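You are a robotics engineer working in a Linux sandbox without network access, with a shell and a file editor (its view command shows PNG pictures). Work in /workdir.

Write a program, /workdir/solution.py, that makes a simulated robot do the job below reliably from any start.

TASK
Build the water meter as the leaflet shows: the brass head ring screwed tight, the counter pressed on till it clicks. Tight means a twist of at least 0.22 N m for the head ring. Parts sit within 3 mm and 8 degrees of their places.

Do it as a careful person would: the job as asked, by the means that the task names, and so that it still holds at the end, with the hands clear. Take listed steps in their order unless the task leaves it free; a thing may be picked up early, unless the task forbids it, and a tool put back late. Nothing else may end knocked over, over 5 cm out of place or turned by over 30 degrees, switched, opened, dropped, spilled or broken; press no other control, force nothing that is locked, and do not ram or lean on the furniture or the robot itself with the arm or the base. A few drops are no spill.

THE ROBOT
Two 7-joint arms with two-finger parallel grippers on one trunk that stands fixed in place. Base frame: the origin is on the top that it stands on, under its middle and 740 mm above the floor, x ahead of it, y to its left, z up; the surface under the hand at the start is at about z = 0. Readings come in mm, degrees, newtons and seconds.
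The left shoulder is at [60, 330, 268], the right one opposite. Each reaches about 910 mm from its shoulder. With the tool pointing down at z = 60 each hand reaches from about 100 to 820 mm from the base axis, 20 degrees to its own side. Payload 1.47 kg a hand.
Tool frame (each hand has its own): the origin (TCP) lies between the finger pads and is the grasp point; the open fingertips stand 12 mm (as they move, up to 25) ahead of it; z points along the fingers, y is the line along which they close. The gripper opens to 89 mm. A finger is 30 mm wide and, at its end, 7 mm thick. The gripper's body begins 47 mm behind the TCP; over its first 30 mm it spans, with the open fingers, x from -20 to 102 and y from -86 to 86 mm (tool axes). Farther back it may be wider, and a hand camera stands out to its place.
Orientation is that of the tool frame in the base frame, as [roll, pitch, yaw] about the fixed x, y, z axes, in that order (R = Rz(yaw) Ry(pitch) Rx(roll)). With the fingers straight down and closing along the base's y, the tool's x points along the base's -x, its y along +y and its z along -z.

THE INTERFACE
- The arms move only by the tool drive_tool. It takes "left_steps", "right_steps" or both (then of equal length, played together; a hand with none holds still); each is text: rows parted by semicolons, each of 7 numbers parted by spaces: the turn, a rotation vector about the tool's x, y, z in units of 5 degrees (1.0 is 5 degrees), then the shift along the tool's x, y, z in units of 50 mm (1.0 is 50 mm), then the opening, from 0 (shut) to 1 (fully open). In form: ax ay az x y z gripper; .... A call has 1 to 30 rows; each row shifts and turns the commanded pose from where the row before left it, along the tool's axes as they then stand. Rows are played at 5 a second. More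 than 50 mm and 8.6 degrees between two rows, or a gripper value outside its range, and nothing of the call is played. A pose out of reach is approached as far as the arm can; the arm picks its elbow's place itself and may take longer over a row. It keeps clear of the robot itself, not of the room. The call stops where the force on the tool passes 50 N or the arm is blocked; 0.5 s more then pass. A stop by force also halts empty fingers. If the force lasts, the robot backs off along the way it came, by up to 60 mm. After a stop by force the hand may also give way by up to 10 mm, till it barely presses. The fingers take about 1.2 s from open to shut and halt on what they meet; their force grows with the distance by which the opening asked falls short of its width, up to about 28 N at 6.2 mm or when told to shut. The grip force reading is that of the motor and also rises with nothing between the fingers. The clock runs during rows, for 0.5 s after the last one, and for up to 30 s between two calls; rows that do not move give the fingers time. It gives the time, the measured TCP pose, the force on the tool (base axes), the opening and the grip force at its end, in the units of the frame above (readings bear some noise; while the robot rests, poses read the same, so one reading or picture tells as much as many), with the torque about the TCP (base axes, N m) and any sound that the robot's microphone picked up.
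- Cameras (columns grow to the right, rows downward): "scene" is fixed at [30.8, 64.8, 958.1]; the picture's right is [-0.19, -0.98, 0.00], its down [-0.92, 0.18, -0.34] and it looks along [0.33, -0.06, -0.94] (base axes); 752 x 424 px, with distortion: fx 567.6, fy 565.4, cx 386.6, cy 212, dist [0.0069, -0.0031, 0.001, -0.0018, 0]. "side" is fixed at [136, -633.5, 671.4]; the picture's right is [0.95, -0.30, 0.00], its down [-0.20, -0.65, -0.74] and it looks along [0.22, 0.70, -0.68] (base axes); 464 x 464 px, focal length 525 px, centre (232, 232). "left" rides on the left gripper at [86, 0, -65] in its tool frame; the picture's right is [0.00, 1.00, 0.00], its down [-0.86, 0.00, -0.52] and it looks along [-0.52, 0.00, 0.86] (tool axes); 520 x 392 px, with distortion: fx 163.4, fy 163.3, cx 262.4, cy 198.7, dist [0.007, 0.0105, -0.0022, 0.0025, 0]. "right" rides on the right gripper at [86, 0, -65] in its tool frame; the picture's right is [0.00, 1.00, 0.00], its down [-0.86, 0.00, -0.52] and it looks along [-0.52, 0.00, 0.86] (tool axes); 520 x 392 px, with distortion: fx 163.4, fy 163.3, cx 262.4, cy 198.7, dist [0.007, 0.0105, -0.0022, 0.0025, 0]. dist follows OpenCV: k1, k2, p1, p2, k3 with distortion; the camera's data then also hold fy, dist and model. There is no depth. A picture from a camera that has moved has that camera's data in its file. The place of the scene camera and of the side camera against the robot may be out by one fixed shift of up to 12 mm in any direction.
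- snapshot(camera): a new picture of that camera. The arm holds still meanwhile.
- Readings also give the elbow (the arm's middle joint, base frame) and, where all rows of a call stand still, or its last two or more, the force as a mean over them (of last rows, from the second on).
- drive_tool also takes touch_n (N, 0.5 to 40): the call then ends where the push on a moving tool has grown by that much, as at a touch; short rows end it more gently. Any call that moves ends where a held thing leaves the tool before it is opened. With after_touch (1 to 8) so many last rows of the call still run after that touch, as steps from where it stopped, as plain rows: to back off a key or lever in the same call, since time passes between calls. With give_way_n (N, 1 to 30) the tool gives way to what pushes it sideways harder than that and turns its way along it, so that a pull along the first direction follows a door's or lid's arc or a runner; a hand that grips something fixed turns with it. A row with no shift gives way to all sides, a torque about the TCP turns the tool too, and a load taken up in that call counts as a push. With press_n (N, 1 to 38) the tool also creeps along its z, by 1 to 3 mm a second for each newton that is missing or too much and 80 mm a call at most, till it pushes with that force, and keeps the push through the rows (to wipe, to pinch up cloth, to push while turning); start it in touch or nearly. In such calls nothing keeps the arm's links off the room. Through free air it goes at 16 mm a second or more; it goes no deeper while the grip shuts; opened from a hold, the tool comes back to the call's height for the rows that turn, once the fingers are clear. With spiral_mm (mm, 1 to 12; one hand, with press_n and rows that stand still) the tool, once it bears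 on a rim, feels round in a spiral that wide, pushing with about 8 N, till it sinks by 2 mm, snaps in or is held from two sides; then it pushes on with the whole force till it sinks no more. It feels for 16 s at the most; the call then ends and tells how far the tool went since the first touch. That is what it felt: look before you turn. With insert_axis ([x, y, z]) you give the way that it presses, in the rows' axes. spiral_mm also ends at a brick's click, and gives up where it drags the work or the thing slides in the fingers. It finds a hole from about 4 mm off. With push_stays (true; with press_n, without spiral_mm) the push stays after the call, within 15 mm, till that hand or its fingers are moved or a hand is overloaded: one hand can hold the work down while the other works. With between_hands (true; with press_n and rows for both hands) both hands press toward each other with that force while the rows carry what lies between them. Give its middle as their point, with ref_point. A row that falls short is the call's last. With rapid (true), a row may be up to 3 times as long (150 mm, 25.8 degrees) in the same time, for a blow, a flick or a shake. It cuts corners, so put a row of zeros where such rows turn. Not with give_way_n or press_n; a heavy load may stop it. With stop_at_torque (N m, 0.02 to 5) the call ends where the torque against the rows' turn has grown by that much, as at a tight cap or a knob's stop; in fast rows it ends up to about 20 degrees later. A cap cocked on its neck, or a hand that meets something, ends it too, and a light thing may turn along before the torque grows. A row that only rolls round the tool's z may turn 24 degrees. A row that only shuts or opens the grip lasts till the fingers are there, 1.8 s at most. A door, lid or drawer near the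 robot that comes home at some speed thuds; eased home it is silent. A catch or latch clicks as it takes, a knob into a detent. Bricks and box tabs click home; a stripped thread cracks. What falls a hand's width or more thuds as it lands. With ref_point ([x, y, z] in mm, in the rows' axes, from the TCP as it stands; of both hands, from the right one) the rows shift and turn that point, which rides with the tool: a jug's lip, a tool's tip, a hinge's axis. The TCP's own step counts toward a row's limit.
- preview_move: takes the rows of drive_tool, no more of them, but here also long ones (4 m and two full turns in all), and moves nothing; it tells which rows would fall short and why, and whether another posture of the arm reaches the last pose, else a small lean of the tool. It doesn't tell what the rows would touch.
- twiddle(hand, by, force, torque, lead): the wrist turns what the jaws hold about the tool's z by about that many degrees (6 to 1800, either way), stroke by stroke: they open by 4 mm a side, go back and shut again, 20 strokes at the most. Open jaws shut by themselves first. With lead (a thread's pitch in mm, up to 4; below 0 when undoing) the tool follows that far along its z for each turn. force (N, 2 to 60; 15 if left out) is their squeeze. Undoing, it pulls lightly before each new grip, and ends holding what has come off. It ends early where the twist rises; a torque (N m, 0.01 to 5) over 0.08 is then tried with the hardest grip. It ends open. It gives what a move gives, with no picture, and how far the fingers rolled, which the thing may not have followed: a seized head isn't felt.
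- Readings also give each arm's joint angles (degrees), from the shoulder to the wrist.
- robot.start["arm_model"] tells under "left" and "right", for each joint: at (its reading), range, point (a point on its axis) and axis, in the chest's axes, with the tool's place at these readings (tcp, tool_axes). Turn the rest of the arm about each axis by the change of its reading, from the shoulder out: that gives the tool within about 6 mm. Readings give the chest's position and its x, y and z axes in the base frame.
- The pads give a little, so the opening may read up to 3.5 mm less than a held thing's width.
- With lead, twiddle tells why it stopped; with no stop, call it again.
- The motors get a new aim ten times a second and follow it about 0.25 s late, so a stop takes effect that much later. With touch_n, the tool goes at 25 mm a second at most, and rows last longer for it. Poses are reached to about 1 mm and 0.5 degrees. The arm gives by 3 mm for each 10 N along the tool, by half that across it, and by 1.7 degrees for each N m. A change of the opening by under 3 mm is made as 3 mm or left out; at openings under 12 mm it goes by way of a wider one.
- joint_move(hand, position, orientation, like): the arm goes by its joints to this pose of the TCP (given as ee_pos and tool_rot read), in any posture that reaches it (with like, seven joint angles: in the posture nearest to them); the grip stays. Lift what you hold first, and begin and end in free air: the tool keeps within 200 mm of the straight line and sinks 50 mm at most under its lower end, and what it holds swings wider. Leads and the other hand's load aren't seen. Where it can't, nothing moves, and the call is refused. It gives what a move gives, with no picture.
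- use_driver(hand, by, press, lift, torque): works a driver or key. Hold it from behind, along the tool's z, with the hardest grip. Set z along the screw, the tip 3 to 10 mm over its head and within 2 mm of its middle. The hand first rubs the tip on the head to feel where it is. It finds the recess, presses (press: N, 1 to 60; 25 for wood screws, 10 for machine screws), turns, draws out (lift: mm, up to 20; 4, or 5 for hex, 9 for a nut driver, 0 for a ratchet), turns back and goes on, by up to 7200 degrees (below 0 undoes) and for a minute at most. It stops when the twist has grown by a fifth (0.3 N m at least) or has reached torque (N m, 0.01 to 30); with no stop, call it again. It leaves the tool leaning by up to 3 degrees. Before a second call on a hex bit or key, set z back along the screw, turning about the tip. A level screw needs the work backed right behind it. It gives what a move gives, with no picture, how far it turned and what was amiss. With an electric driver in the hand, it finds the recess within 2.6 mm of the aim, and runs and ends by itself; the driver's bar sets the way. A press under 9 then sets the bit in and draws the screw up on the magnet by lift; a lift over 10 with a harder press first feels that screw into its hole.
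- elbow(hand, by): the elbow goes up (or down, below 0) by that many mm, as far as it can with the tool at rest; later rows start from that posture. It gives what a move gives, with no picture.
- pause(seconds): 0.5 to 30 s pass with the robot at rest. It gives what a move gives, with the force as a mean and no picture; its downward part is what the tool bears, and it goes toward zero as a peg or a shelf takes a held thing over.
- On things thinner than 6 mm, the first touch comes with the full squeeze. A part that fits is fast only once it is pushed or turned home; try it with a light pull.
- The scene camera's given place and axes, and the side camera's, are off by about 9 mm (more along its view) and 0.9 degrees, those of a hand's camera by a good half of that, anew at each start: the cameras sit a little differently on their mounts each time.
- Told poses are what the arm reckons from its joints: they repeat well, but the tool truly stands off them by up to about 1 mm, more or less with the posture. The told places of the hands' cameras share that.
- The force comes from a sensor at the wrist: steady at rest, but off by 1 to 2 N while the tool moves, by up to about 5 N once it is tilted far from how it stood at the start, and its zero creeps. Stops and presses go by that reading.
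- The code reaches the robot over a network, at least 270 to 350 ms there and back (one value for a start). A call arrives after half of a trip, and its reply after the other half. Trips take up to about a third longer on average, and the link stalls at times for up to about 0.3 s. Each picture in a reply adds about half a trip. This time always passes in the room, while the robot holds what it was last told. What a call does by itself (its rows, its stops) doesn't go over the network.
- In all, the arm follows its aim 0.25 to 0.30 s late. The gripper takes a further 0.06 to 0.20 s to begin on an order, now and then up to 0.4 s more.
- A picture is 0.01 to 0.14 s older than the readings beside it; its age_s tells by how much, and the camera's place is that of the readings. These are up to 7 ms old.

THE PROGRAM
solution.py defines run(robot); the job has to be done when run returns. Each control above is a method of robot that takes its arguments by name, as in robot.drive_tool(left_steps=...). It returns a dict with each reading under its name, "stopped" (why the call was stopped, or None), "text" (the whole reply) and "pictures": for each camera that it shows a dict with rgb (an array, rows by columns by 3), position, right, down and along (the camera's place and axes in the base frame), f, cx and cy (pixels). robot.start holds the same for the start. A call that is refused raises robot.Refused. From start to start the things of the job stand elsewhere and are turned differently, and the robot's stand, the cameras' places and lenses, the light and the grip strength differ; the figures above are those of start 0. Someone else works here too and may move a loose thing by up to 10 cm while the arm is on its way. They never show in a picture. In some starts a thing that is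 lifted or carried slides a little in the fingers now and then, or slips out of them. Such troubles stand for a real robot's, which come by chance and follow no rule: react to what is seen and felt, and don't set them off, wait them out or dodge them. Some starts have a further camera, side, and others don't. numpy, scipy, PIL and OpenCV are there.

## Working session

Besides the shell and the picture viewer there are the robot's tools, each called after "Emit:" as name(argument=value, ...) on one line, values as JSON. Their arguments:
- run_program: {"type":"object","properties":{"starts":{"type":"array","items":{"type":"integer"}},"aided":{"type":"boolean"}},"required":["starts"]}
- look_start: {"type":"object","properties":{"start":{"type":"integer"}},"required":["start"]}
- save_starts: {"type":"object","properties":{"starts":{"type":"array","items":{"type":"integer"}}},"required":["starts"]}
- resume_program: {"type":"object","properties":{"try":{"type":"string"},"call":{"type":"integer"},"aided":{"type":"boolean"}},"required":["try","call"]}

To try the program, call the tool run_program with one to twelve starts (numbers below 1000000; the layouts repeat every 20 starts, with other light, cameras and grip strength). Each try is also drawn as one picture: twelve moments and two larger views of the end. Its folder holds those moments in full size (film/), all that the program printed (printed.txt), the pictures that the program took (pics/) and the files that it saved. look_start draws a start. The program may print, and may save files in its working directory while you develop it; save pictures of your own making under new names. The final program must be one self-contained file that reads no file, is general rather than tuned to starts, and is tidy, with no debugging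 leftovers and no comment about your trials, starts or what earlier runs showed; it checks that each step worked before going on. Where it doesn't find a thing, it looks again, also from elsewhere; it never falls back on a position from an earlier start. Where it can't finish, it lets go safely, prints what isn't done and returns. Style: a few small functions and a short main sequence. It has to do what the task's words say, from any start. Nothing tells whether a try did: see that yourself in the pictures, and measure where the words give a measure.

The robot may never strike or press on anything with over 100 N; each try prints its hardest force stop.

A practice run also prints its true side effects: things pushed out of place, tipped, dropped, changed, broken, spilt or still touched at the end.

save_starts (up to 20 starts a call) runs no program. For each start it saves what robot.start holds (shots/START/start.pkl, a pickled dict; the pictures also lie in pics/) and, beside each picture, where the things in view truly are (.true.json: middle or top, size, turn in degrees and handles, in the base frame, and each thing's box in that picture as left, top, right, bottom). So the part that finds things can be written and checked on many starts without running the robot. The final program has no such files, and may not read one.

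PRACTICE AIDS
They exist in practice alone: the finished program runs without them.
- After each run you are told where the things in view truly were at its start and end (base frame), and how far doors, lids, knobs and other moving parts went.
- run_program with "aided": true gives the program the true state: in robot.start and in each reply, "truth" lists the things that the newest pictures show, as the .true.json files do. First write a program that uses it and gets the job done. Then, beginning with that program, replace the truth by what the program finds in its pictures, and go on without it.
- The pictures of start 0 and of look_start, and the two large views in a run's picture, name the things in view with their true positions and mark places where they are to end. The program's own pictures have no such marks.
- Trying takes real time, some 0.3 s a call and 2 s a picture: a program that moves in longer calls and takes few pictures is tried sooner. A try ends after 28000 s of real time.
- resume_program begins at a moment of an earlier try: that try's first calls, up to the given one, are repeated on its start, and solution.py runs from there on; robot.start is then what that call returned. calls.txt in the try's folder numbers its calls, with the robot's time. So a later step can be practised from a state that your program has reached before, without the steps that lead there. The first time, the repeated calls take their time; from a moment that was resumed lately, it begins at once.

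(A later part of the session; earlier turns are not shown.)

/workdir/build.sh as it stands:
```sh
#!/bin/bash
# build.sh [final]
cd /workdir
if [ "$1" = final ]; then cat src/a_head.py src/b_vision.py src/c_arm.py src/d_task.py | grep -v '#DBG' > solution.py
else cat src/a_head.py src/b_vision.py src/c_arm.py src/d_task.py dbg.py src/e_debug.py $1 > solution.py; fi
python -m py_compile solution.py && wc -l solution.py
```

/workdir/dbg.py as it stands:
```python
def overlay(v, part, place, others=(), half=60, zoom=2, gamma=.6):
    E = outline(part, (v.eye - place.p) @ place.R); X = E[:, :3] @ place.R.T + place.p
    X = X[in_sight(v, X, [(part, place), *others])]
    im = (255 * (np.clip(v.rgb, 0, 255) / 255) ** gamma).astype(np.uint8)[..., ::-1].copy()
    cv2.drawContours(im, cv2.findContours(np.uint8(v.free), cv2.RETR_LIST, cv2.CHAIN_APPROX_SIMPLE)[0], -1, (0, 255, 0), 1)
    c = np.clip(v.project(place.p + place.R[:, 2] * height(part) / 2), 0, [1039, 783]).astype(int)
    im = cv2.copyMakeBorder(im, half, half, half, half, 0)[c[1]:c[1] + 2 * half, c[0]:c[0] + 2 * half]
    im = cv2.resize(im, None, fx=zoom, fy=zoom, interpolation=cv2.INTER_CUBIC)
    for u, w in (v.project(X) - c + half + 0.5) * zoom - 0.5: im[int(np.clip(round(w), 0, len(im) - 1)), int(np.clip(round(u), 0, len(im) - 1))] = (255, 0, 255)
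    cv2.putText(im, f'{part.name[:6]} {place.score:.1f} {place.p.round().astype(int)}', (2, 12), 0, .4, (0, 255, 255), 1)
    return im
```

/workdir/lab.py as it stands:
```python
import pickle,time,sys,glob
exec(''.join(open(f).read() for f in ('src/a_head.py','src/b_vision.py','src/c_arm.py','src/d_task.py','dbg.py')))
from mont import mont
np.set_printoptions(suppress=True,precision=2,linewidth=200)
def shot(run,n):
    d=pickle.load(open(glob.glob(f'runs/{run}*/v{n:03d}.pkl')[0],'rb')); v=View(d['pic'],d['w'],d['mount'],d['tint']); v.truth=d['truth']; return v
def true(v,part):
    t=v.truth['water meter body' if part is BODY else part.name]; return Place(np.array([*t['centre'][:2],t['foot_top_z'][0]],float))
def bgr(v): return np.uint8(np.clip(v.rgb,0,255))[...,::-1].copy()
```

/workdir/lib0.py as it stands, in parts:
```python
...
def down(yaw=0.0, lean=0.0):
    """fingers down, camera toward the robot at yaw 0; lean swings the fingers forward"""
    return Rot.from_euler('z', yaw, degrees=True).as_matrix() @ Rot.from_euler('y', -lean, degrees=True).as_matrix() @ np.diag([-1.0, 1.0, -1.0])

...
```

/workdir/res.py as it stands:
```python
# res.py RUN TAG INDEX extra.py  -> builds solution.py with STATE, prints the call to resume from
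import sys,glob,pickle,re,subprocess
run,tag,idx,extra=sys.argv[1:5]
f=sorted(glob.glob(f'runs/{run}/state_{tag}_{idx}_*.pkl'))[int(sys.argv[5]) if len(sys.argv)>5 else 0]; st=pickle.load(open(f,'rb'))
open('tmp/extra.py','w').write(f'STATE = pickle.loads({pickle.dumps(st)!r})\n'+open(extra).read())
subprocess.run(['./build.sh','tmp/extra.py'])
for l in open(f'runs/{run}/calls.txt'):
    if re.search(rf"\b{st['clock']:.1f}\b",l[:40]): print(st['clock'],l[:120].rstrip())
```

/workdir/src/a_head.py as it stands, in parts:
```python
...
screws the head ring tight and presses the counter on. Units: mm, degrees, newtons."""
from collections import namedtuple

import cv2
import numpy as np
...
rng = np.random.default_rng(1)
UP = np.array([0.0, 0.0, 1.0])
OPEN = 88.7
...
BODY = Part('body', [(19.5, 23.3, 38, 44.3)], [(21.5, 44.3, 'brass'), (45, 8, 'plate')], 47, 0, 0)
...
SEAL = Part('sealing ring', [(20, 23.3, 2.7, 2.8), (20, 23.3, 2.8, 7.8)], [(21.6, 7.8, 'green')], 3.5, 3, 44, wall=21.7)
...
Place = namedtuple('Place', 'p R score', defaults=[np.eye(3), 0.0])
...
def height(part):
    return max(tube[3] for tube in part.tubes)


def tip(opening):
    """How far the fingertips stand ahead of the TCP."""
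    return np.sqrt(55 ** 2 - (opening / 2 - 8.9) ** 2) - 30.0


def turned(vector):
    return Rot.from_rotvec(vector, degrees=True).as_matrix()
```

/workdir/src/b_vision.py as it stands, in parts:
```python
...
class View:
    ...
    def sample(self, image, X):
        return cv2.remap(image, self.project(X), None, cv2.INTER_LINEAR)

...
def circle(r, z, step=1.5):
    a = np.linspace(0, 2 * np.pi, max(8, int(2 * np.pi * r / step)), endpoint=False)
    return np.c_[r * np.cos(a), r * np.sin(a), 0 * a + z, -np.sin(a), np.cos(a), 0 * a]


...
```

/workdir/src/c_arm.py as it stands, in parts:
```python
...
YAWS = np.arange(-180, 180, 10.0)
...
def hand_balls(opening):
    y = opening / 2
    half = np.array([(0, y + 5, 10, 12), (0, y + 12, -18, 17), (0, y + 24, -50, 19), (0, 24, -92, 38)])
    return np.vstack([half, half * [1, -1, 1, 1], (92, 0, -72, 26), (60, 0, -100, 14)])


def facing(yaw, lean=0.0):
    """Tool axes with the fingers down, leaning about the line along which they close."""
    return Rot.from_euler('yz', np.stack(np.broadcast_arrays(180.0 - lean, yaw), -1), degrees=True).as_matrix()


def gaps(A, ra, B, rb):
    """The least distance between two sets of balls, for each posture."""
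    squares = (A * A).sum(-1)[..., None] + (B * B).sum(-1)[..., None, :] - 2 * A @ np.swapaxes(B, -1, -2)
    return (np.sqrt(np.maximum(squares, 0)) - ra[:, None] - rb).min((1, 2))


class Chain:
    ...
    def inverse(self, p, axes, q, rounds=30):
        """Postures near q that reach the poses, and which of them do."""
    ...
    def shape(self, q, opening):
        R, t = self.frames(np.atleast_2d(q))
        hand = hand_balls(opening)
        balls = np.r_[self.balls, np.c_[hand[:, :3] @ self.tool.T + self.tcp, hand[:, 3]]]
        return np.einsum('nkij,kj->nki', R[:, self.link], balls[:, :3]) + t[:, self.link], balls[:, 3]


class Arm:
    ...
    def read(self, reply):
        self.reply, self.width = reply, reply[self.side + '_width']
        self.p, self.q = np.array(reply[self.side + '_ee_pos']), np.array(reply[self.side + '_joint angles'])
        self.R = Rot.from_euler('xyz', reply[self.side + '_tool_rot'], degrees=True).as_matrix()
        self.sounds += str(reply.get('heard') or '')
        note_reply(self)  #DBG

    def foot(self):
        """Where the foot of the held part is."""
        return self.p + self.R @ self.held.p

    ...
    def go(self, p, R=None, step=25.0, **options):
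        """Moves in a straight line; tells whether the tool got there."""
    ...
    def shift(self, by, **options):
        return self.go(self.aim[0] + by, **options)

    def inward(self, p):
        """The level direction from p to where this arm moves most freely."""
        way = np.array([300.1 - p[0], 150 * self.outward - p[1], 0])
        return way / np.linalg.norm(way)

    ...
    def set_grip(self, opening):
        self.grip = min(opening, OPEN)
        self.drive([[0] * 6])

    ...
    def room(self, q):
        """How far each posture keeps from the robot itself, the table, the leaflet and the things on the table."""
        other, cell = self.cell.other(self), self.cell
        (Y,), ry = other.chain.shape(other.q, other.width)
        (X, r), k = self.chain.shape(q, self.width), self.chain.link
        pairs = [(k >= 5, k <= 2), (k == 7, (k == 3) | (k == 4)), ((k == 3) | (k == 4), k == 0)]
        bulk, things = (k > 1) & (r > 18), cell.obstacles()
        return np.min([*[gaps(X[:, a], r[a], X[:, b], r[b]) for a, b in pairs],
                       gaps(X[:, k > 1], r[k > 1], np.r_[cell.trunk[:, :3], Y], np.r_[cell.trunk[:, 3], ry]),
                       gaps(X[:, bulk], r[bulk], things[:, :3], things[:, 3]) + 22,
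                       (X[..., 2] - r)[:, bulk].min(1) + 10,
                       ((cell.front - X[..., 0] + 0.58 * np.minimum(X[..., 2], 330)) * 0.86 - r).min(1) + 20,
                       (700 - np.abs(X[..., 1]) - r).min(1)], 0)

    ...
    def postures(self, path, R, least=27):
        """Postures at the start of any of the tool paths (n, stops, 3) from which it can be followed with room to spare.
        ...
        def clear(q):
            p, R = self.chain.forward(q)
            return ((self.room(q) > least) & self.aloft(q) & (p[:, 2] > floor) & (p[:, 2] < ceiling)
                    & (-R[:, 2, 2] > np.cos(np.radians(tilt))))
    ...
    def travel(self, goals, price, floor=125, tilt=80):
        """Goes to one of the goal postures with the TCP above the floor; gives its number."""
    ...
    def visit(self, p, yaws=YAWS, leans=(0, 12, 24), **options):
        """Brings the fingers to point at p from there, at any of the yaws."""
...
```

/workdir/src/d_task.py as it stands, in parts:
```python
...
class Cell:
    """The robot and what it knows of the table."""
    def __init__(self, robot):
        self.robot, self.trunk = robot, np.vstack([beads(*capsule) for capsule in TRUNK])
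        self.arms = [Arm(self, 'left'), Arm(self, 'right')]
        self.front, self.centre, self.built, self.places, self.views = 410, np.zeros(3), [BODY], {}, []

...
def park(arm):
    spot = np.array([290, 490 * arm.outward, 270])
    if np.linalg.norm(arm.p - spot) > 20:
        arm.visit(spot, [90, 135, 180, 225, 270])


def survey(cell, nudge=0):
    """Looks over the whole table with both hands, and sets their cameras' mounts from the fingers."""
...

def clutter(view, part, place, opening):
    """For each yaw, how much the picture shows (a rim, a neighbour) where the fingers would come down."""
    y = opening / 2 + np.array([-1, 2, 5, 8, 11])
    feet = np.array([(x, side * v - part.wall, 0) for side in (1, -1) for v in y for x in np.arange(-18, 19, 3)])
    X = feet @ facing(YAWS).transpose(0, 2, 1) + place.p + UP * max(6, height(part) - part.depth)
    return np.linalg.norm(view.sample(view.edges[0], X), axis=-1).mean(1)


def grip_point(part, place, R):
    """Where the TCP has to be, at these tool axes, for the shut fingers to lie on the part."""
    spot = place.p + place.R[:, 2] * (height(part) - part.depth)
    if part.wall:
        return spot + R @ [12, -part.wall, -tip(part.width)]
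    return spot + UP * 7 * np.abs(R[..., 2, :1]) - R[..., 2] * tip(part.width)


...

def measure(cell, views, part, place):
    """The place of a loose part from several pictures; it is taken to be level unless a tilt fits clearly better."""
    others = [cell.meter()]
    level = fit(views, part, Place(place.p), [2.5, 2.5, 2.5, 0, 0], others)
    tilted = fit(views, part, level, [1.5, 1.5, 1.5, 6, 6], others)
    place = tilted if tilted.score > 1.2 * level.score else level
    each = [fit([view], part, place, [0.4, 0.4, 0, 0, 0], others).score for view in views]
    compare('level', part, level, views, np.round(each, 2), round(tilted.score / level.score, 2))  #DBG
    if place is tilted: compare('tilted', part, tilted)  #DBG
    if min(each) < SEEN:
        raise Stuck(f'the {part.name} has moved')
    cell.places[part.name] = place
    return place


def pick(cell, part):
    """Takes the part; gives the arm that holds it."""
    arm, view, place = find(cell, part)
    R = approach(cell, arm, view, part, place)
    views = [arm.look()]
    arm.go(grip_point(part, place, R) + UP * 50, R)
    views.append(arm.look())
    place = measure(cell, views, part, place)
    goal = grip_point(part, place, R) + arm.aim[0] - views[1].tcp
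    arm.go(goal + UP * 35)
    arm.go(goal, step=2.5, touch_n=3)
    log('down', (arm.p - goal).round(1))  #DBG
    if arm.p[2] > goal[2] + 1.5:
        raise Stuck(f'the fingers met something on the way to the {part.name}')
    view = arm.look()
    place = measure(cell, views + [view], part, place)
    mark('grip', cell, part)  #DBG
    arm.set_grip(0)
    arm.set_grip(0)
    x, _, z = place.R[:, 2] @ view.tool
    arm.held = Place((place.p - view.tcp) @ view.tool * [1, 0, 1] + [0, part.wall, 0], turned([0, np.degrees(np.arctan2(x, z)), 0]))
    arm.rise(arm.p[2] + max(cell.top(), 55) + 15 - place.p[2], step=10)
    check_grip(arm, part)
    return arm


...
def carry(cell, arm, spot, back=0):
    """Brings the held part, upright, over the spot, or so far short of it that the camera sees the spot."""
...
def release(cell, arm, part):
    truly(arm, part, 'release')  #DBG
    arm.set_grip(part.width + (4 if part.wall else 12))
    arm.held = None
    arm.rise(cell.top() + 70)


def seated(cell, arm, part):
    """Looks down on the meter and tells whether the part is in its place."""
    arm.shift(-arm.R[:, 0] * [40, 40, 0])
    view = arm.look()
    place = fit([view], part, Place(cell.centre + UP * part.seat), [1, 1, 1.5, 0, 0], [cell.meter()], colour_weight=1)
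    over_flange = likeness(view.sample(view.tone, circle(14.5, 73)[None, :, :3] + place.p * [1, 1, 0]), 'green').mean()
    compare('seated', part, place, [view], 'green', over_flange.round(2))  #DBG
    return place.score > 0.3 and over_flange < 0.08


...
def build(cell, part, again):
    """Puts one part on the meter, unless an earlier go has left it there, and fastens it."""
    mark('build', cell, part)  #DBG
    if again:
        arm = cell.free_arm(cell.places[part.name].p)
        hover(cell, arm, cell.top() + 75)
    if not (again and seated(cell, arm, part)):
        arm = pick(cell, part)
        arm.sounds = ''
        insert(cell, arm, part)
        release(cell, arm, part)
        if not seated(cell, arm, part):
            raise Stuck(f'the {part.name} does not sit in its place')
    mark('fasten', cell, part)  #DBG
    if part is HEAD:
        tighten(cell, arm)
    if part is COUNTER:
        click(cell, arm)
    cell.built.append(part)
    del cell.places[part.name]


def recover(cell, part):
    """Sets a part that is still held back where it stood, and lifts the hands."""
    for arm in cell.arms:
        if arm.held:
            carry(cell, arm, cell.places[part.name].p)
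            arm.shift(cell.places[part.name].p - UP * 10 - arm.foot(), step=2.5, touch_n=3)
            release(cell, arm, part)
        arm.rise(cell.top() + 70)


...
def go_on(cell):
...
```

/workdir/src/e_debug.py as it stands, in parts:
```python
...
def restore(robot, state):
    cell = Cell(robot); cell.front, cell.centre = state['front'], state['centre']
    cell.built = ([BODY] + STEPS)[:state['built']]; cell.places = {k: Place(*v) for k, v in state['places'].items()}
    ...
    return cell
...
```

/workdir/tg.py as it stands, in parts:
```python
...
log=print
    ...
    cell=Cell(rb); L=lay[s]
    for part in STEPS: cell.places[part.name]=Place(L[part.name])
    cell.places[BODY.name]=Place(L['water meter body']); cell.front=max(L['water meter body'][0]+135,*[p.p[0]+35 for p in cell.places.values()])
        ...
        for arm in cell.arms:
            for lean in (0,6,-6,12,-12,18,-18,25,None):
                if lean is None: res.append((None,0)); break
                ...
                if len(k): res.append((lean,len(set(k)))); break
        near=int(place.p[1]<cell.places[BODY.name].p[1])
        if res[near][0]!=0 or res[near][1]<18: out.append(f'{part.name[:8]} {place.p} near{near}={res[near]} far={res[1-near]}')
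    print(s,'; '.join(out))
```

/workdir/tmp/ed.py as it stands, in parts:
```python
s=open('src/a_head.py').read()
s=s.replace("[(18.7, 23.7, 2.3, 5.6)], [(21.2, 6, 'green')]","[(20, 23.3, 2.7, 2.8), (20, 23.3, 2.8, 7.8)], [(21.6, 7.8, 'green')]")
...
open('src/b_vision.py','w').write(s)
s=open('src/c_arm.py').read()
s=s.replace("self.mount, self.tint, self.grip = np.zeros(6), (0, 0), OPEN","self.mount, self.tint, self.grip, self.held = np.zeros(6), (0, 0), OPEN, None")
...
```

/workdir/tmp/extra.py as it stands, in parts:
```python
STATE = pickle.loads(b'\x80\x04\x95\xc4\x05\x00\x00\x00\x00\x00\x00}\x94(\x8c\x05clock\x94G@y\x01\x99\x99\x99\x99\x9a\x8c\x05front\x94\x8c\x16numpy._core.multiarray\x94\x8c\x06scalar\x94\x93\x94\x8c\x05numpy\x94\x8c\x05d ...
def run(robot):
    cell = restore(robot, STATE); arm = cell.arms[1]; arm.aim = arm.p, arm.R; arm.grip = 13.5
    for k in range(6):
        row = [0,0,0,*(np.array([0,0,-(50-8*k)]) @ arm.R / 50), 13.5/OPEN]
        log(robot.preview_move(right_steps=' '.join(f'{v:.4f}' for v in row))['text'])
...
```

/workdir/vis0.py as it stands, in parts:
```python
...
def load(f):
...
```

```bash
cd /workdir && python - <<'E'
def sub(f,a,b):
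    s=open(f).read(); assert s.count(a)==1,(f,a,s.count(a)); open(f,'w').write(s.replace(a,b))
f='src/c_arm.py'
sub(f,"""        return np.min([*[gaps(X[:, a], r[a], X[:, b], r[b]) for a, b in pairs],
""","""        return np.min([*[gaps(X[:, a], r[a], X[:, b], r[b]) - extra for a, b, extra in pairs],
""")
sub(f,"pairs = [(k >= 5, k <= 2), (k == 7, (k == 3) | (k == 4)), ((k == 3) | (k == 4), k == 0)]",
"middle = (k == 3) | (k == 4)\n        pairs = [(k >= 5, k <= 2, 0), (k == 7, k <= 1, 20), (k == 7, middle, 0), (middle, k == 0, 0)]")
f='src/d_task.py'
s=open(f).read()
a,b=s.index('def clutter('),s.index('def measure(')
s=s[:a]+'''def grip_spot(part, place):
    return place.p + place.R[:, 2] * (height(part) - part.depth)


def grips(part):
    """Ways to take a part, the best first: the tool's lean, and the TCP's offset from the grip spot in tool axes.
    The soft seal is pinched by its wall, with the corners of the fingers, so that it stays round."""
    if part.wall:
        return [(lean, np.array([12, side * part.wall, -tip(part.width)])) for lean in (-25, -35, -18) for side in (1, -1)]
    return [(lean, -UP * (tip(part.width) + abs(lean) / 8)) for lean in (0, 6, -6, 12, -12, 18, -18, 25)]


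def clutter(view, part, place, opening, offset):
    """For each yaw, how much the picture shows (a rim, a neighbour) where the fingers would come down."""
    sides, reach = ([np.sign(offset[1])], 12) if part.wall else ([1, -1], 18)
    feet = np.array([(x, offset[1] + side * (opening / 2 + y), 0)
                     for side in sides for y in range(-1, 12, 3) for x in range(-reach, reach + 1, 3)])
    X = feet @ facing(YAWS).transpose(0, 2, 1) + place.p + UP * max(6, height(part) - part.depth)
    return np.linalg.norm(view.sample(view.edges[0], X), axis=-1).mean(1)


def approach(cell, arm, view, part, place):
    """Chooses a grip unlike those that were tried, and goes to a pose above and beside it; gives its axes and offset."""
    arm.set_grip(part.width + (10 if part.wall else 16))
    options = []
    for (lean, offset), (aside, extra) in product(grips(part), ((55 * arm.inward(place.p), 0), (UP * 35, 100))):
        R = facing(YAWS, lean)
        p = grip_spot(part, place) + R @ offset
        trouble = 1500 * clutter(view, part, place, arm.grip, offset)
        trouble += sum(500 * ((R * tried).sum((1, 2)) > 2.7) for tried in cell.tried)
        q, k, price = arm.postures(np.stack([p + aside + UP * 62, p + UP * 50, p], 1), R)
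        price += trouble[k] + 25 * abs(lean) + extra
        options.append((q, R[k], np.tile(offset, (len(k), 1)), price))
        if len(k) and price.min() < trouble.min() + 25 * abs(lean) - 330:
            break
    q, R, offsets, price = map(np.concatenate, zip(*options))
    chosen = arm.travel(q, price, floor=115)
    log('approach', arm.side, 'tried', len(options), 'trouble', trouble.min().round(), trouble.max().round(), 'price', price[chosen].round(), R[chosen][:, 2], offsets[chosen], 'room', arm.room(arm.q[None]))  #DBG
    cell.tried.append(R[chosen])
    return R[chosen], offsets[chosen]


'''+s[b:]
s=s.replace("    R = approach(cell, arm, view, part, place)","    R, offset = approach(cell, arm, view, part, place)")
s=s.replace("arm.go(grip_point(part, place, R) + UP * 50, R)","arm.go(grip_spot(part, place) + R @ offset + UP * 50, R)")
s=s.replace("goal = grip_point(part, place, R) + arm.aim[0]","goal = grip_spot(part, place) + R @ offset + arm.aim[0]")
s=s.replace("* [1, 0, 1] + [0, part.wall, 0],","* [1, 0, 1] - offset * [0, 1, 0],")
s=s.replace("self.front, self.centre, self.built, self.places, self.views = 410, np.zeros(3), [BODY], {}, []","self.front, self.centre, self.built = 410, np.zeros(3), [BODY]\n        self.places, self.views, self.tried = {}, [], []")
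s=s.replace("    del cell.places[part.name]\n","    cell.tried.clear()\n    del cell.places[part.name]\n")
s=s.replace("log('down', (arm.p - goal).round(1))","log('down', (arm.p - goal).round(1), arm.reply['text'].split('clock')[0][:200])")
open(f,'w').write(s)
sub('src/a_head.py',"from collections import namedtuple\n","from collections import namedtuple\nfrom itertools import product\n")
s=open('tg.py').read()
a,b=s.index("            for lean in (0,6"),s.index("        near=int")
s=s[:a]+"""            for lean,off in grips(part)+[(None,0)]:
                if lean is None: res.append((None,0)); break
                R=facing(YAWS,lean); p=grip_spot(part,place)+R@off
                q,k,pr=arm.postures(np.stack([p+UP*50,p],1),R)
                if len(k): res.append((lean,len(set(k)),round(-pr.min()/10))); break
"""+s[b:]
s=s.replace("res[near][0]!=0 or res[near][1]<18","res[near][0] not in (0,-25) or res[near][1]<14")
open('tg.py','w').write(s)
E
time python tg.py
```

```text
0 sealing  [ 150. -196.    0.] near1=(-25, 10, 45) far=(-25, 15, 45)
1 strainer [ 62. 460.   0.] near0=(6, 2, 28) far=(None, 0); impeller [182. 406.   5.] near0=(0, 2, 29) far=(18, 1, 30); chamber  [411. 353.   0.] near0=(0, 7, 45) far=(12, 2, 35)
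2 impeller [91. 98.  0.] near0=(0, 8, 45) far=(0, 8, 45); chamber  [409. 134.   5.] near0=(0, 9, 45) far=(0, 9, 45)
3 impeller [119.  46.   0.] near0=(0, 1, 29) far=(0, 1, 29)
4 strainer [181. 300.   5.] near0=(12, 4, 38) far=(0, 7, 33); impeller [-20. 202.   0.] near0=(0, 7, 37) far=(18, 2, 30); sealing  [  36. -222.    0.] near1=(None, 0) far=(None, 0)
5 strainer [129. 239.   0.] near0=(18, 5, 38) far=(12, 4, 32); sealing  [ 161. -328.    5.] near1=(None, 0) far=(None, 0)
6 strainer [ 38. 195.   0.] near0=(6, 4, 37) far=(18, 4, 30); chamber  [337. 213.   5.] near0=(0, 9, 45) far=(0, 9, 45); sealing  [  34. -219.    0.] near1=(None, 0) far=(-35, 4, 32)
7 strainer [ 66. 159.   0.] near0=(0, 12, 45) far=(6, 7, 38); chamber  [421. 189.   5.] near0=(0, 9, 45) far=(0, 9, 45)
8 
9 strainer [ 81. 108.   0.] near0=(0, 8, 45) far=(0, 8, 45); sealing  [  56. -421.    0.] near1=(None, 0) far=(None, 0)
10 strainer [112.  89.   0.] near0=(0, 9, 45) far=(0, 9, 45); chamber  [430.  51.   5.] near0=(0, 9, 45) far=(0, 9, 45); sealing  [ 162. -324.    0.] near1=(None, 0) far=(None, 0)
11 head rin [ 385. -365.    5.] near1=(0, 9, 45) far=(12, 1, 27)
12 chamber  [412.  52.   5.] near0=(0, 9, 45) far=(0, 9, 45); sealing  [ 145. -434.    0.] near1=(-25, 1, 31) far=(None, 0)
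13 sealing  [  93. -230.    0.] near1=(None, 0) far=(-35, 1, 28)
14 strainer [49. 81.  0.] near0=(6, 2, 32) far=(6, 2, 32); sealing  [ 184. -364.    5.] near1=(-35, 2, 30) far=(-25, 5, 45)
15 strainer [103. 179.   0.] near0=(0, 10, 45) far=(18, 8, 40); sealing  [ 144. -231.    0.] near1=(-35, 2, 32) far=(-25, 5, 41)
16 strainer [121. 173.   0.] near0=(0, 12, 45) far=(12, 9, 37); chamber  [376. 144.   5.] near0=(0, 9, 45) far=(0, 9, 45); sealing  [ 199. -326.    5.] near1=(-25, 3, 34) far=(-25, 7, 45)
17 impeller [106. 216.   0.] near0=(12, 4, 35) far=(6, 2, 28)
18 strainer [ 94. 116.   0.] near0=(0, 11, 45) far=(0, 11, 43); chamber  [385.  39.   0.] near0=(0, 7, 45) far=(0, 7, 45); sealing  [ 211. -286.    5.] near1=(-25, 7, 45) far=(-25, 9, 45)
19 strainer [164. 310.   5.] near0=(18, 2, 29) far=(6, 2, 34); impeller [178. 231.   5.] near0=(0, 8, 42) far=(0, 17, 45); sealing  [  76. -188.    0.] near1=(-25, 3, 37) far=(-25, 9, 45)
real	2m50.811s
user	2m26.902s
sys	0m20.427s
```

```bash
cd /workdir && python - <<'E'
def sub(f,a,b):
    s=open(f).read(); assert s.count(a)==1,(f,a,s.count(a)); open(f,'w').write(s.replace(a,b))
f='src/d_task.py'
sub(f,"""        return [(lean, np.array([12, side * part.wall, -tip(part.width)])) for lean in (-25, -35, -18) for side in (1, -1)]
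""","""        return [(lean, np.array([-12 * np.sign(lean), side * part.wall, -tip(part.width)]))
                for lean in (-25, -35, 18, 26) for side in (1, -1)]
""")
sub(f,"""    options = []
    for (lean, offset), (aside, extra) in product(grips(part), ((55 * arm.inward(place.p), 0), (UP * 35, 100))):
""","""    options, cheapest = [], np.inf
    for rank, ((lean, offset), aside) in enumerate(product(grips(part), (55 * arm.inward(place.p), UP * 35))):
""")
sub(f,"""        trouble = 1500 * clutter(view, part, place, arm.grip, offset)
""","""        trouble = 60 * rank + 1500 * clutter(view, part, place, arm.grip, offset)
""")
sub(f,"""        price += trouble[k] + 25 * abs(lean) + extra
        options.append((q, R[k], np.tile(offset, (len(k), 1)), price))
        if len(k) and price.min() < trouble.min() + 25 * abs(lean) - 330:
            break
""","""        options.append((q, R[k], np.tile(offset, (len(k), 1)), price + trouble[k]))
        cheapest = (price + trouble[k]).min(initial=cheapest)
        if cheapest < trouble.min() - 330:
            break
""")
sub(f,"""def seated(cell""","""def bare_spot(cell, arm):
    \"\"\"A spot in easy reach around which the survey showed the fewest edges.\"\"\"
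    spots = np.array(list(product(range(250, 370, 10), arm.outward * np.arange(60, 430, 10), [2])))
    X = spots[:, None] + np.vstack([circle(r, 0, 5)[:, :3] for r in range(5, 46, 4)])
    seen = np.array([view.sample(view.free, X) for view in cell.views])
    edges = np.array([np.linalg.norm(view.sample(view.edges[0], X), axis=-1) for view in cell.views])
    busy = ((seen * edges).sum(0) + 0.1) / (seen.sum(0) + 0.1)
    log('bare', np.square(busy).mean(1).min(), np.median(np.square(busy).mean(1)))  #DBG
    return spots[np.argmin(np.square(busy).mean(1))]


def set_down(cell, arm, part, spot):
    carry(cell, arm, spot)
    arm.shift(spot - UP * 8 - arm.foot(), step=2.5, touch_n=3)
    cell.places[part.name] = Place(arm.foot())
    release(cell, arm, part)


def seated(cell""")
sub(f,"""            carry(cell, arm, cell.places[part.name].p)
            arm.shift(cell.places[part.name].p - UP * 10 - arm.foot(), step=2.5, touch_n=3)
            release(cell, arm, part)
""","""            set_down(cell, arm, part, cell.places[part.name].p)
""")
sub(f,"""        arm = pick(cell, part)
        arm.sounds = ''
""","""        arm = pick(cell, part)
        if part is SEAL and arm.R[2, 0] < 0:
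            # With the camera on the low side the seal cannot be lined up by sight, so it is taken anew.
            set_down(cell, arm, part, bare_spot(cell, arm))
            arm = pick(cell, part)
        arm.sounds = ''
""")
s=open('x1.py').read()
E
cat > x1.py <<'E'
def run(robot):
    cell = restore(robot, STATE)
    if RESURVEY: survey(cell)
    go_on(cell)
E
(echo "RESURVEY=1"; cat x1.py) > x3.py
python res.py 033_start5 build 4 x3.py; sed -i 's/^    for part in STEPS:$/    for part in [SEAL]:/; s/for part in \[SEAL\]: cell/for part in STEPS: cell/' tg.py; time python tg.py
```

```text
989 solution.py
402.8 224 402.8 s pause
0 sealing  [ 150. -196.    0.] near1=(-25, 10, 45) far=(-25, 15, 45)
1 
2 
3 
4 sealing  [  36. -222.    0.] near1=(26, 2, 34) far=(None, 0)
5 sealing  [ 161. -328.    5.] near1=(None, 0) far=(18, 3, 38)
6 sealing  [  34. -219.    0.] near1=(26, 3, 36) far=(-35, 4, 36)
7 
8 
9 sealing  [  56. -421.    0.] near1=(None, 0) far=(None, 0)
10 sealing  [ 162. -324.    0.] near1=(None, 0) far=(18, 5, 40)
11 
12 sealing  [ 145. -434.    0.] near1=(-25, 1, 31) far=(None, 0)
13 sealing  [  93. -230.    0.] near1=(26, 1, 30) far=(-35, 1, 28)
14 sealing  [ 184. -364.    5.] near1=(-35, 2, 30) far=(-25, 5, 45)
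15 sealing  [ 144. -231.    0.] near1=(-35, 2, 32) far=(-25, 2, 33)
16 sealing  [ 199. -326.    5.] near1=(-25, 3, 34) far=(-25, 7, 45)
17 
18 sealing  [ 211. -286.    5.] near1=(-25, 7, 45) far=(-25, 9, 45)
19 sealing  [  76. -188.    0.] near1=(-25, 3, 37) far=(-25, 9, 45)
real	0m40.110s
user	0m34.769s
sys	0m4.509s
```

Emit:
resume_program(try="033_start5", call=225, aided=true)

```text
start 5: the program ran to its end; ended at 550 s after 80 calls; force stops 0; side effects: none; picture: runs/050_start5/film.png
truly, at the start (base frame, mm): water meter body middle [267.0, -72.0, 22.0], turned -34.0 degrees; strainer basket middle [129.0, 239.0, 17.0], turned -65.0 degrees; measuring chamber middle [281.0, 209.0, 26.0], turned -171.0 degrees; impeller middle [227.0, 238.0, 29.0], turned -73.0 degrees; chamber cover middle [312.0, 134.0, 18.0], turned 110.0 degrees; sealing ring middle [161.0, -328.0, 9.0], turned -107.0 degrees; head ring middle [242.0, -224.0, 22.0], turned 109.0 degrees; counter middle [279.0, -381.0, 17.0], turned 77.0 degrees; water meter leaflet middle [553.0, -119.0, 133.0], turned -94.0 degrees; meter insert tray middle [286.0, 162.0, 6.0], turned -89.0 degrees; meter head tray middle [241.0, -313.0, 6.0], turned -93.0 degrees
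truly, at the end (base frame, mm): water meter body middle [267.0, -72.0, 22.0], turned -34.0 degrees; strainer basket middle [267.0, -72.0, 37.0], turned 146.0 degrees; measuring chamber middle [266.0, -72.0, 42.0], turned -116.0 degrees; chamber cover middle [266.0, -73.0, 70.0], turned -180.0 degrees; sealing ring middle [161.0, -328.0, 9.0], turned -107.0 degrees; head ring middle [242.0, -224.0, 22.0], turned 109.0 degrees; counter middle [279.0, -381.0, 17.0], turned 77.0 degrees; meter head tray middle [241.0, -313.0, 6.0], turned -93.0 degrees; water meter leaflet middle [553.0, -119.0, 133.0], turned -94.0 degrees; meter insert tray middle [286.0, 162.0, 6.0], turned -89.0 degrees
```

```bash
cd /workdir && grep -v -E "mark|slid|mount" runs/050*/log.txt | sed -E 's/ +/ /g' | cut -c1-420
```

```text
v001 find sealing r q 2.34 p [ 160.5 -327.6 3. ] t 0 err [-0.5 0.4 -2.1] tt 0
STUCK a place is out of reach
v002 seated sealing r q 0.06 p [267.3 -70.9 39.5] t 0 err [106.3 257.1 34.4] tt 0 green 0.0
v003 find sealing r q 2.40 p [ 160.3 -327.6 3. ] t 0 err [-0.7 0.4 -2.1] tt 0
STUCK a place is out of reach
v004 seated sealing r q 0.06 p [266.7 -71.4 39.6] t 0 err [105.7 256.6 34.5] tt 0 green 0.0
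v005 find sealing r q 2.41 p [ 160.5 -327.5 3. ] t 0 err [-0.5 0.5 -2.1] tt 0
STUCK a place is out of reach
v006 seated sealing r q 0.06 p [267. -71.5 39.7] t 0 err [106. 256.5 34.6] tt 0 green 0.0
v007 find sealing r q 2.44 p [ 160.4 -327.6 3. ] t 0 err [-0.6 0.4 -2.1] tt 0
STUCK a place is out of reach
v008 seated sealing r q 0.06 p [266.7 -71.6 42.8] t 0 err [105.7 256.4 37.7] tt 0 green 0.0
v009 find sealing r q 2.47 p [ 160.4 -327.7 3. ] t 0 err [-0.6 0.3 -2.1] tt 0
STUCK a place is out of reach
```

```bash
cd /workdir && cat > x2.py <<'E'
def run(robot):
    cell = Cell(robot); arm = cell.arms[1]; out = []
    park(cell.arms[0])
    col = arm.chain.points[0] * [1, 1, 0]; log(col)
    for az, yaws in ((0, (0, 90, 180, 270)), (60, (150, 240)), (-60, (120, 30))):
      u = turned(UP * az)[:, 0]
      for y0 in yaws:
        arm.set_grip(13.5)
        try: arm.visit(col + u * 290 + UP * 170, [y0])
        except Stuck: continue
        for k in range(55):
            R = facing(y0 + rng.uniform(-45, 45))
            lean = rng.uniform(10, 38); d = az + rng.uniform(-40, 40)
            R = turned(turned(UP * d)[:, 1] * lean) @ R
            z = rng.uniform(30, 130)
            p1 = col + u * 260 + UP * z; p2 = col + u * 50 + UP * z
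            turn = Rot.from_matrix(arm.R.T @ R).as_rotvec(degrees=True)
            rows = [[*turn / 5, *(p1 - arm.p) @ arm.R / 50, 13.5 / OPEN], [0, 0, 0, *(p2 - p1) @ R / 50, 13.5 / OPEN]]
            t = robot.preview_move(right_steps='; '.join(' '.join(f'{v:.4f}' for v in r) for r in rows))['text']
            out.append((az, p1, p2, R, arm.q, t))
    pickle.dump(out, open('/workdir/tmp/prev.pkl', 'wb'))
E
./build.sh x2.py
```

```text
1004 solution.py
```

Emit:
run_program(starts=[5])

```text
start 5: the program ran to its end; ended at 176 s after 404 calls; force stops 0; side effects: none; picture: runs/051_start5/film.png
truly, at the start (base frame, mm): water meter body middle [267.0, -72.0, 22.0], turned -34.0 degrees; strainer basket middle [129.0, 239.0, 17.0], turned -65.0 degrees; measuring chamber middle [281.0, 209.0, 26.0], turned -171.0 degrees; impeller middle [227.0, 238.0, 29.0], turned -73.0 degrees; chamber cover middle [312.0, 134.0, 18.0], turned 110.0 degrees; sealing ring middle [161.0, -328.0, 9.0], turned -107.0 degrees; head ring middle [242.0, -224.0, 22.0], turned 109.0 degrees; counter middle [279.0, -381.0, 17.0], turned 77.0 degrees; water meter leaflet middle [553.0, -119.0, 133.0], turned -94.0 degrees; meter insert tray middle [286.0, 162.0, 6.0], turned -89.0 degrees; meter head tray middle [241.0, -313.0, 6.0], turned -93.0 degrees
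truly, at the end (base frame, mm): water meter body middle [267.0, -72.0, 22.0], turned -34.0 degrees; strainer basket middle [129.0, 239.0, 17.0], turned -65.0 degrees; measuring chamber middle [281.0, 209.0, 26.0], turned -171.0 degrees; impeller middle [227.0, 238.0, 29.0], turned -73.0 degrees; chamber cover middle [312.0, 134.0, 18.0], turned 110.0 degrees; sealing ring middle [161.0, -328.0, 9.0], turned -107.0 degrees; head ring middle [242.0, -224.0, 22.0], turned 109.0 degrees; counter middle [279.0, -381.0, 17.0], turned 77.0 degrees; meter head tray middle [241.0, -313.0, 6.0], turned -93.0 degrees; meter insert tray middle [286.0, 162.0, 6.0], turned -89.0 degrees
```

```bash
cd /workdir && cat > tq.py <<'E'
exec(open('lab.py').read())
import re,collections
out=pickle.load(open('tmp/prev.pkl','rb'))
c=collections.Counter(re.sub(r'[\d.]+ (mm|degrees)','',t).split(';')[0] for *_,t in out)
for k,v in c.most_common(): print(v,k)
E
python tq.py
```

```text
371 right hand would fall short: row 2 (row 2: the arm would meet the robot's body
7 right hand would fall short: row 2 (row 2: joint 2, 4 at its end (1 is at the shoulder)
6 right hand would fall short: row 2 (row 2: joint 4 at its end (1 is at the shoulder)
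1 right hand would fall short: row 2 (row 2: joint 4, 7 at its end (1 is at the shoulder)
```

```bash
cd /workdir && cat > tq.py <<'E'
exec(open('lab.py').read())
import re
out=pickle.load(open('tmp/prev.pkl','rb'))
print(out[0][-1]); col=np.array([60,-330,0.])
class Rb: pass
rb=Rb(); rb.start=pickle.load(open('shots/5/start.pkl','rb')); cell=Cell(rb); arm=cell.arms[1]
rows=[]
for az,p1,p2,R,q0,t in out:
    m=re.search(r"robot's body; short by ([\d.]+) mm and ([\d.]+)",t)
    if not m: continue
    u=(p1-p2)/np.linalg.norm(p1-p2); p=p2+u*float(m[1])
    q=q0[None]
    for s in np.linspace(0,1,5): q,ok=arm.chain.inverse((p1*(1-s)+p*s)[None],R[None],q,10)
    (X,),r=arm.chain.shape(q,13.5); k=arm.chain.link
    hb=hand_balls(13.5); X[k==7]=hb[:,:3]@R.T+p
    D=np.linalg.norm(X[:,None]-X[None],axis=2)-r[:,None]-r[None]
    g={(a,b):D[np.ix_(k==a,k==b)].min() for a in (0,1,2) for b in (5,6,7)}
    Dh=D[np.ix_(k<=1,k==7)]; i,j=np.unravel_index(Dh.argmin(),Dh.shape)
    rows.append((az,p,R,g,j,X[k<=1][i],Dh.min(),X[k==7],q[0],ok[0]))
pickle.dump(rows,open('tmp/prev2.pkl','wb'))
short=[float(re.search(r'short by ([\d.]+)',t)[1]) for *_,t in out]; print(sorted(set(short)))
for az in (0,60,-60):
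  for j in range(10):
    v=[(x[6],x[7][j][2],min(x[3].values())) for x in rows if x[0]==az and x[4]==j]
    if v: v=np.array(v); print(az,j,hand_balls(13.5)[j],len(v),'gap',np.percentile(v[:,0],[0,25,50,75,100]).round(),'all',np.percentile(v[:,2],[0,50,100]).round(),'z',np.percentile(v[:,1],[0,50,100]).round())
E
python tq.py
```

```text
right hand would fall short: row 2 (row 2: the arm would meet the robot's body; short by 62.0 mm and 0.0 degrees; no clear posture reaches the last pose from here)Traceback (most recent call last):
  File "/workdir/tq.py", line 6, in <module>
    rb=Rb(); rb.start=pickle.load(open('shots/5/start.pkl','rb')); cell=Cell(rb); arm=cell.arms[1]
                                                                        ~~~~^^^^
  File "<string>", line 565, in __init__
  File "<string>", line 371, in __init__
  File "<string>", line 379, in read
NameError: name 'note_reply' is not defined
```

```bash
cd /workdir && echo "def note_reply(a): pass
log=print" >> lab.py && python tq.py
```

```text
right hand would fall short: row 2 (row 2: the arm would meet the robot's body; short by 62.0 mm and 0.0 degrees; no clear posture reaches the last pose from here)
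[41.0, 42.0, 43.0, 45.0, 46.0, 47.0, 49.0, 50.0, 51.0, 52.0, 53.0, 54.0, 55.0, 56.0, 57.0, 58.0, 59.0, 60.0, 61.0, 62.0, 63.0, 64.0, 65.0, 66.0, 67.0, 68.0, 70.0, 71.0, 72.0, 73.0, 74.0, 75.0, 76.0, 77.0, 78.0, 79.0, 80.0, 81.0, 83.0, 84.0, 87.0, 88.0, 92.0, 95.0, 99.0, 101.0, 102.0, 110.0]
0 0 [ 0.   11.75 10.   12.  ] 45 gap [25. 35. 38. 43. 48.] all [25. 38. 48.] z [ 21.  62. 122.]
0 1 [  0.    18.75 -18.    17.  ] 1 gap [41. 41. 41. 41. 41.] all [41. 41. 41.] z [71. 71. 71.]
0 2 [  0.    30.75 -50.    19.  ] 5 gap [27. 27. 31. 37. 38.] all [27. 31. 38.] z [105. 169. 184.]
0 3 [  0.  24. -92.  38.] 29 gap [18. 25. 28. 34. 44.] all [18. 28. 44.] z [133. 171. 218.]
0 4 [  0.   -11.75  10.    12.  ] 33 gap [26. 38. 40. 44. 47.] all [26. 40. 47.] z [ 27.  59. 123.]
0 5 [  0.   -18.75 -18.    17.  ] 3 gap [28. 33. 37. 39. 41.] all [28. 37. 41.] z [ 62.  69. 153.]
0 6 [  0.   -30.75 -50.    19.  ] 3 gap [26. 27. 28. 34. 41.] all [26. 28. 41.] z [ 97. 170. 179.]
0 7 [  0. -24. -92.  38.] 32 gap [12. 24. 29. 33. 46.] all [12. 29. 46.] z [125. 182. 217.]
0 8 [ 92.   0. -72.  26.] 62 gap [-10.   5.  10.  16.  39.] all [-10.  10.  39.] z [129. 171. 234.]
60 0 [ 0.   11.75 10.   12.  ] 42 gap [18. 27. 29. 34. 39.] all [-41.   8.  34.] z [ 27.  73. 116.]
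60 1 [  0.    18.75 -18.    17.  ] 10 gap [24. 28. 33. 34. 41.] all [-47. -10.  34.] z [ 57. 141. 152.]
60 2 [  0.    30.75 -50.    19.  ] 13 gap [23. 28. 31. 33. 41.] all [-39.  -1.  13.] z [110. 150. 167.]
60 3 [  0.  24. -92.  38.] 10 gap [23. 25. 29. 32. 40.] all [-44. -25.  -4.] z [138. 157. 182.]
60 4 [  0.   -11.75  10.    12.  ] 21 gap [23. 29. 34. 36. 38.] all [-49.  20.  38.] z [ 23.  61. 112.]
60 5 [  0.   -18.75 -18.    17.  ] 1 gap [53. 53. 53. 53. 53.] all [-4. -4. -4.] z [131. 131. 131.]
60 6 [  0.   -30.75 -50.    19.  ] 1 gap [32. 32. 32. 32. 32.] all [-10. -10. -10.] z [163. 163. 163.]
60 7 [  0. -24. -92.  38.] 4 gap [21. 22. 27. 36. 47.] all [-32.   7.  21.] z [148. 172. 188.]
60 8 [ 92.   0. -72.  26.] 2 gap [33. 34. 34. 34. 34.] all [-51. -42. -33.] z [110. 133. 155.]
-60 0 [ 0.   11.75 10.   12.  ] 25 gap [23. 28. 30. 31. 35.] all [23. 30. 35.] z [ 27.  61. 125.]
-60 1 [  0.    18.75 -18.    17.  ] 1 gap [28. 28. 28. 28. 28.] all [28. 28. 28.] z [154. 154. 154.]
-60 2 [  0.    30.75 -50.    19.  ] 4 gap [26. 28. 30. 32. 34.] all [26. 30. 34.] z [ 99. 157. 166.]
-60 3 [  0.  24. -92.  38.] 23 gap [18. 22. 26. 30. 39.] all [18. 26. 39.] z [127. 163. 220.]
-60 8 [ 92.   0. -72.  26.] 1 gap [16. 16. 16. 16. 16.] all [16. 16. 16.] z [178. 178. 178.]
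```

```bash
cd /workdir && cat > tr.py <<'E'
exec(open('lab.py').read())
from scipy.optimize import least_squares
rows=pickle.load(open('tmp/prev2.pkl','rb'))
P=np.array([r[1] for r in rows]); R=np.array([r[2] for r in rows]); az=np.array([r[0] for r in rows])
col=np.array([60,-330.])
def gap(x,full=False):
    c=x[:2]; prof=np.r_[x[2],0,x[3],x[4]]; B=x[5:].reshape(-1,4)
    B=np.vstack([B,B*[1,-1,1,1]])
    X=B[:,:3]@R.transpose(0,2,1)+P[:,None]
    g=np.linalg.norm(X[...,:2]-col-c,axis=-1)-48-np.interp(X[...,2],[20,90,160,230],prof)-B[:,3]
    return g if full else g.min(1)
best=None
for t in range(12):
    B=np.array([(0,12,10,45),(0,19,-18,50),(0,31,-50,50),(0,24,-92,65),(92,0,-72,40),(0,0,-150,65)],float)+rng.normal(0,6,(6,4))
    x0=np.r_[np.zeros(5),B.ravel()]
    s=least_squares(lambda x:np.r_[gap(x),0.02*(x-x0)],x0,loss='soft_l1',f_scale=2)
    if best is None or s.cost<best.cost: best=s
x=best.x; print(x[:5],x[5:].reshape(-1,4)); g=gap(x); print(np.percentile(g,[0,1,5,25,50,75,95,99,100])); print(np.bincount(gap(x,True).argmin(1)%6))
for a in (0,60,-60): print(a,np.percentile(g[az==a],[0,5,50,95,100]))
E
python tr.py
```

```text
[ 13.81  -0.54  -2.55 -24.99 -23.69] [[  -8.99    9.37   12.87   34.2 ]
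 [   6.71    7.61    8.83   39.16]
 [   0.98   52.19  -80.9    54.44]
 [  -3.21    9.2   -97.79   84.78]
 [  94.98   -7.88  -72.59   40.28]
 [   0.05   -1.65 -142.24   71.04]]
[-7.99 -6.77 -4.73 -1.6   0.14  1.42  5.11  9.3  13.85]
[152  89  79  13  38]
0 [-7.99 -4.74  0.27  2.86  6.26]
60 [-6.72 -4.75 -0.05  7.81 13.85]
-60 [-6.89 -4.12 -0.33  7.21  9.4 ]
```

```bash
cd /workdir && cat > tr.py <<'E'
exec(open('lab.py').read())
from scipy.optimize import least_squares
rows=pickle.load(open('tmp/prev2.pkl','rb'))
P=np.array([r[1] for r in rows]); R=np.array([r[2] for r in rows]); az=np.array([r[0] for r in rows])
NC=4
def gap(x,full=False):
    C=x[:3*NC].reshape(-1,3); C=np.c_[60+C[:,0],np.full(NC,-330),C[:,1],C[:,2]]; B=x[3*NC:].reshape(-1,4)
    B=np.vstack([B,B*[1,-1,1,1]])
    X=B[:,:3]@R.transpose(0,2,1)+P[:,None]
    g=np.linalg.norm(X[:,:,None]-C[:,:3],axis=-1)-B[:,3,None]-C[:,3]
    return g if full else g.min((1,2))
best=None
for t in range(25):
    B=np.array([(0,12,10,22),(0,19,-18,27),(0,31,-50,30),(0,24,-92,48),(92,0,-72,30),(0,0,-150,50)],float)+rng.normal(0,6,(6,4))
    C=np.array([(0,30,80),(0,80,80),(0,130,70),(0,200,60)])+rng.normal(0,8,(4,3))
    x0=np.r_[C.ravel(),B.ravel()]
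    s=least_squares(lambda x:np.r_[gap(x),0.02*(x-x0)],x0,loss='soft_l1',f_scale=2)
    if best is None or s.cost<best.cost: best=s
x=best.x; print(x[:3*NC].reshape(-1,3),x[3*NC:].reshape(-1,4),sep='\n'); g=gap(x); print(np.percentile(g,[0,1,5,25,50,75,95,99,100])); G=gap(x,True); print(np.bincount(G.min(2).argmin(1)%6),np.bincount(G.min(1).argmin(1)))
for a in (0,60,-60): print(a,np.percentile(g[az==a],[0,5,50,95,100]))
E
python tr.py
```

```text
[[ 16.7   53.5   55.99]
 [ 16.64  70.27  56.37]
 [  4.14 146.78  55.78]
 [ -0.11 207.68  57.27]]
[[   0.1     2.21    9.27   34.92]
 [   1.14   27.66   -5.09   17.76]
 [   0.56   46.1   -53.18   30.82]
 [ -51.01   -9.12  -93.23   19.51]
 [  96.4    -6.8   -70.79   20.05]
 [  -4.39    5.36 -143.73   55.6 ]]
[-11.93  -7.62  -4.17  -1.16  -0.03   1.24   3.14   6.27  17.6 ]
[225   4  96   7  39] [105 142  84  40]
0 [-11.93  -4.17  -0.03   2.85   6.02]
60 [-8.08 -5.42 -0.09  4.23 17.6 ]
-60 [-2.41 -1.82  0.    3.77  5.56]
```

```bash
cd /workdir && cat > tr.py <<'E'
exec(open('lab.py').read())
from scipy.optimize import least_squares
rows=pickle.load(open('tmp/prev2.pkl','rb'))
P=np.array([r[1] for r in rows]); R=np.array([r[2] for r in rows]); az=np.array([r[0] for r in rows])
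def gap(x,full=False):
    C=np.array([(60+x[0],-330,x[1],x[2]),(60+x[3],-330,x[4],x[5]),(60,-330,165,48),(60,-330,200,48),(60,-330,235,48),(60,-330,268,48)])
    B=np.array([(0,x[6],x[7],x[8]),(0,x[9],x[10],x[11]),(0,x[12],x[13],x[14]),(x[15],0,x[16],x[17]),(0,0,x[18],x[19])])
    B=np.vstack([B,B*[1,-1,1,1]])
    X=B[:,:3]@R.transpose(0,2,1)+P[:,None]
    g=np.linalg.norm(X[:,:,None]-C[:,:3],axis=-1)-B[:,3,None]-C[:,3]
    return g if full else g.min((1,2))
best=None
for t in range(25):
    x0=np.array([15,55,50,10,110,48, 5,9,42, 46,-53,38, 10,-95,55, 95,-71,30, -144,63.])+rng.normal(0,5,20)
    s=least_squares(lambda x:np.r_[gap(x),0.02*(x-x0)],x0,loss='soft_l1',f_scale=2)
    if best is None or s.cost<best.cost: best=s
x=best.x; print(x.round()); g=gap(x); print(np.percentile(g,[0,1,5,25,50,75,95,99,100])); G=gap(x,True); print(np.bincount(G.min(2).argmin(1)%5),np.bincount(G.min(1).argmin(1)))
for a in (0,60,-60): print(a,np.percentile(g[az==a],[0,5,50,95,100]))
for i in np.argsort(-g)[:8]: print(g[i].round(),az[i],P[i].round(),R[i][:,0].round(1),R[i][:,2].round(1),rows[i][8].round(),G[i].min(1).round()[:5])
# the failed descent
P=np.array([[179.4,-338.7,54.3],[179.8,-339.5,77.6],[179.1,-338.7,60.7]]); R=np.tile(np.array([[-0.45,-0.79,0.42],[-0.87,0.5,0.],[-0.21,-0.37,-0.91]]).T,(3,1,1)); print(gap(x,True).min(2))
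E
python tr.py
```

```text
[  16.   61.   51.   10.  127.   44.    2.   11.   41.   45.  -51.   39.    0.  -92.   77.   90.  -78.   39. -143.   64.]
[-8.99 -5.95 -3.8  -1.59  0.06  1.41  3.53  7.37 17.71]
[219  95  19  38] [223  63  40  36   9]
0 [-8.99 -3.48  0.07  3.42  4.86]
60 [-8.97 -4.4  -0.36  4.49 17.71]
-60 [-3.37 -2.63  0.62  3.35  5.62]
18.0 60 [ 124. -220.   31.] [ 0.3 -0.9  0.1] [-0.2 -0.1 -1. ] [  -5. -107.   87.  172.   78.  118.   72.] [31. 19. 20. 18. 45.]
9.0 60 [ 116. -233.   54.] [ 0.4 -0.8  0.4] [ 0.  -0.4 -0.9] [ 17. -96.  85. 172.  62. 105.  85.] [ 9. 20. 23. 22. 56.]
8.0 60 [ 119. -229.  112.] [ 0.3  1.  -0.1] [-0.1 -0.1 -1. ] [  -7. -107.   57.  172.   51.  119.  -78.] [ 23.  57.   8. 131.  30.]
7.0 60 [ 121. -224.   83.] [ 1.  -0.1 -0.2] [-0.2 -0.1 -1. ] [ -13. -107.   69.  172.   61.  123.   -2.] [ 19.   7.  19. 105.  45.]
7.0 60 [ 123. -221.   83.] [ 0.8 -0.6 -0.1] [-0.2 -0.1 -1. ] [ -11. -107.   69.  172.   61.  122.   28.] [23.  7. 22. 76. 47.]
6.0 -60 [ 110. -417.  115.] [-1.   0.2  0.1] [-0.   0.5 -0.9] [-40. -57. -41. 172. -19.  85. 140.] [ 6.  8. 16. 30. 53.]
5.0 0 [ 170. -330.  108.] [ 0.7 -0.7 -0.1] [-0.2 -0.1 -1. ] [  70. -107.  -60.  172.  -51.  122.  109.] [  5.  11.   7. 115.  33.]
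5.0 -60 [ 111. -418.  129.] [-0.5 -0.8 -0.4] [-0.2  0.5 -0.9] [-24. -57. -46. 168. -22.  91.  80.] [  5.  12.  23. 112.  64.]
[[ 9.21  0.56 10.84 21.55 45.1  13.39 68.46 10.84 21.55 45.1 ]
 [ 8.34  4.47 15.13 23.14 44.7  12.58 76.23 15.13 23.14 44.7 ]
 [ 8.01  3.28 11.27 21.34 44.31 12.22 69.88 11.27 21.34 44.31]]
```

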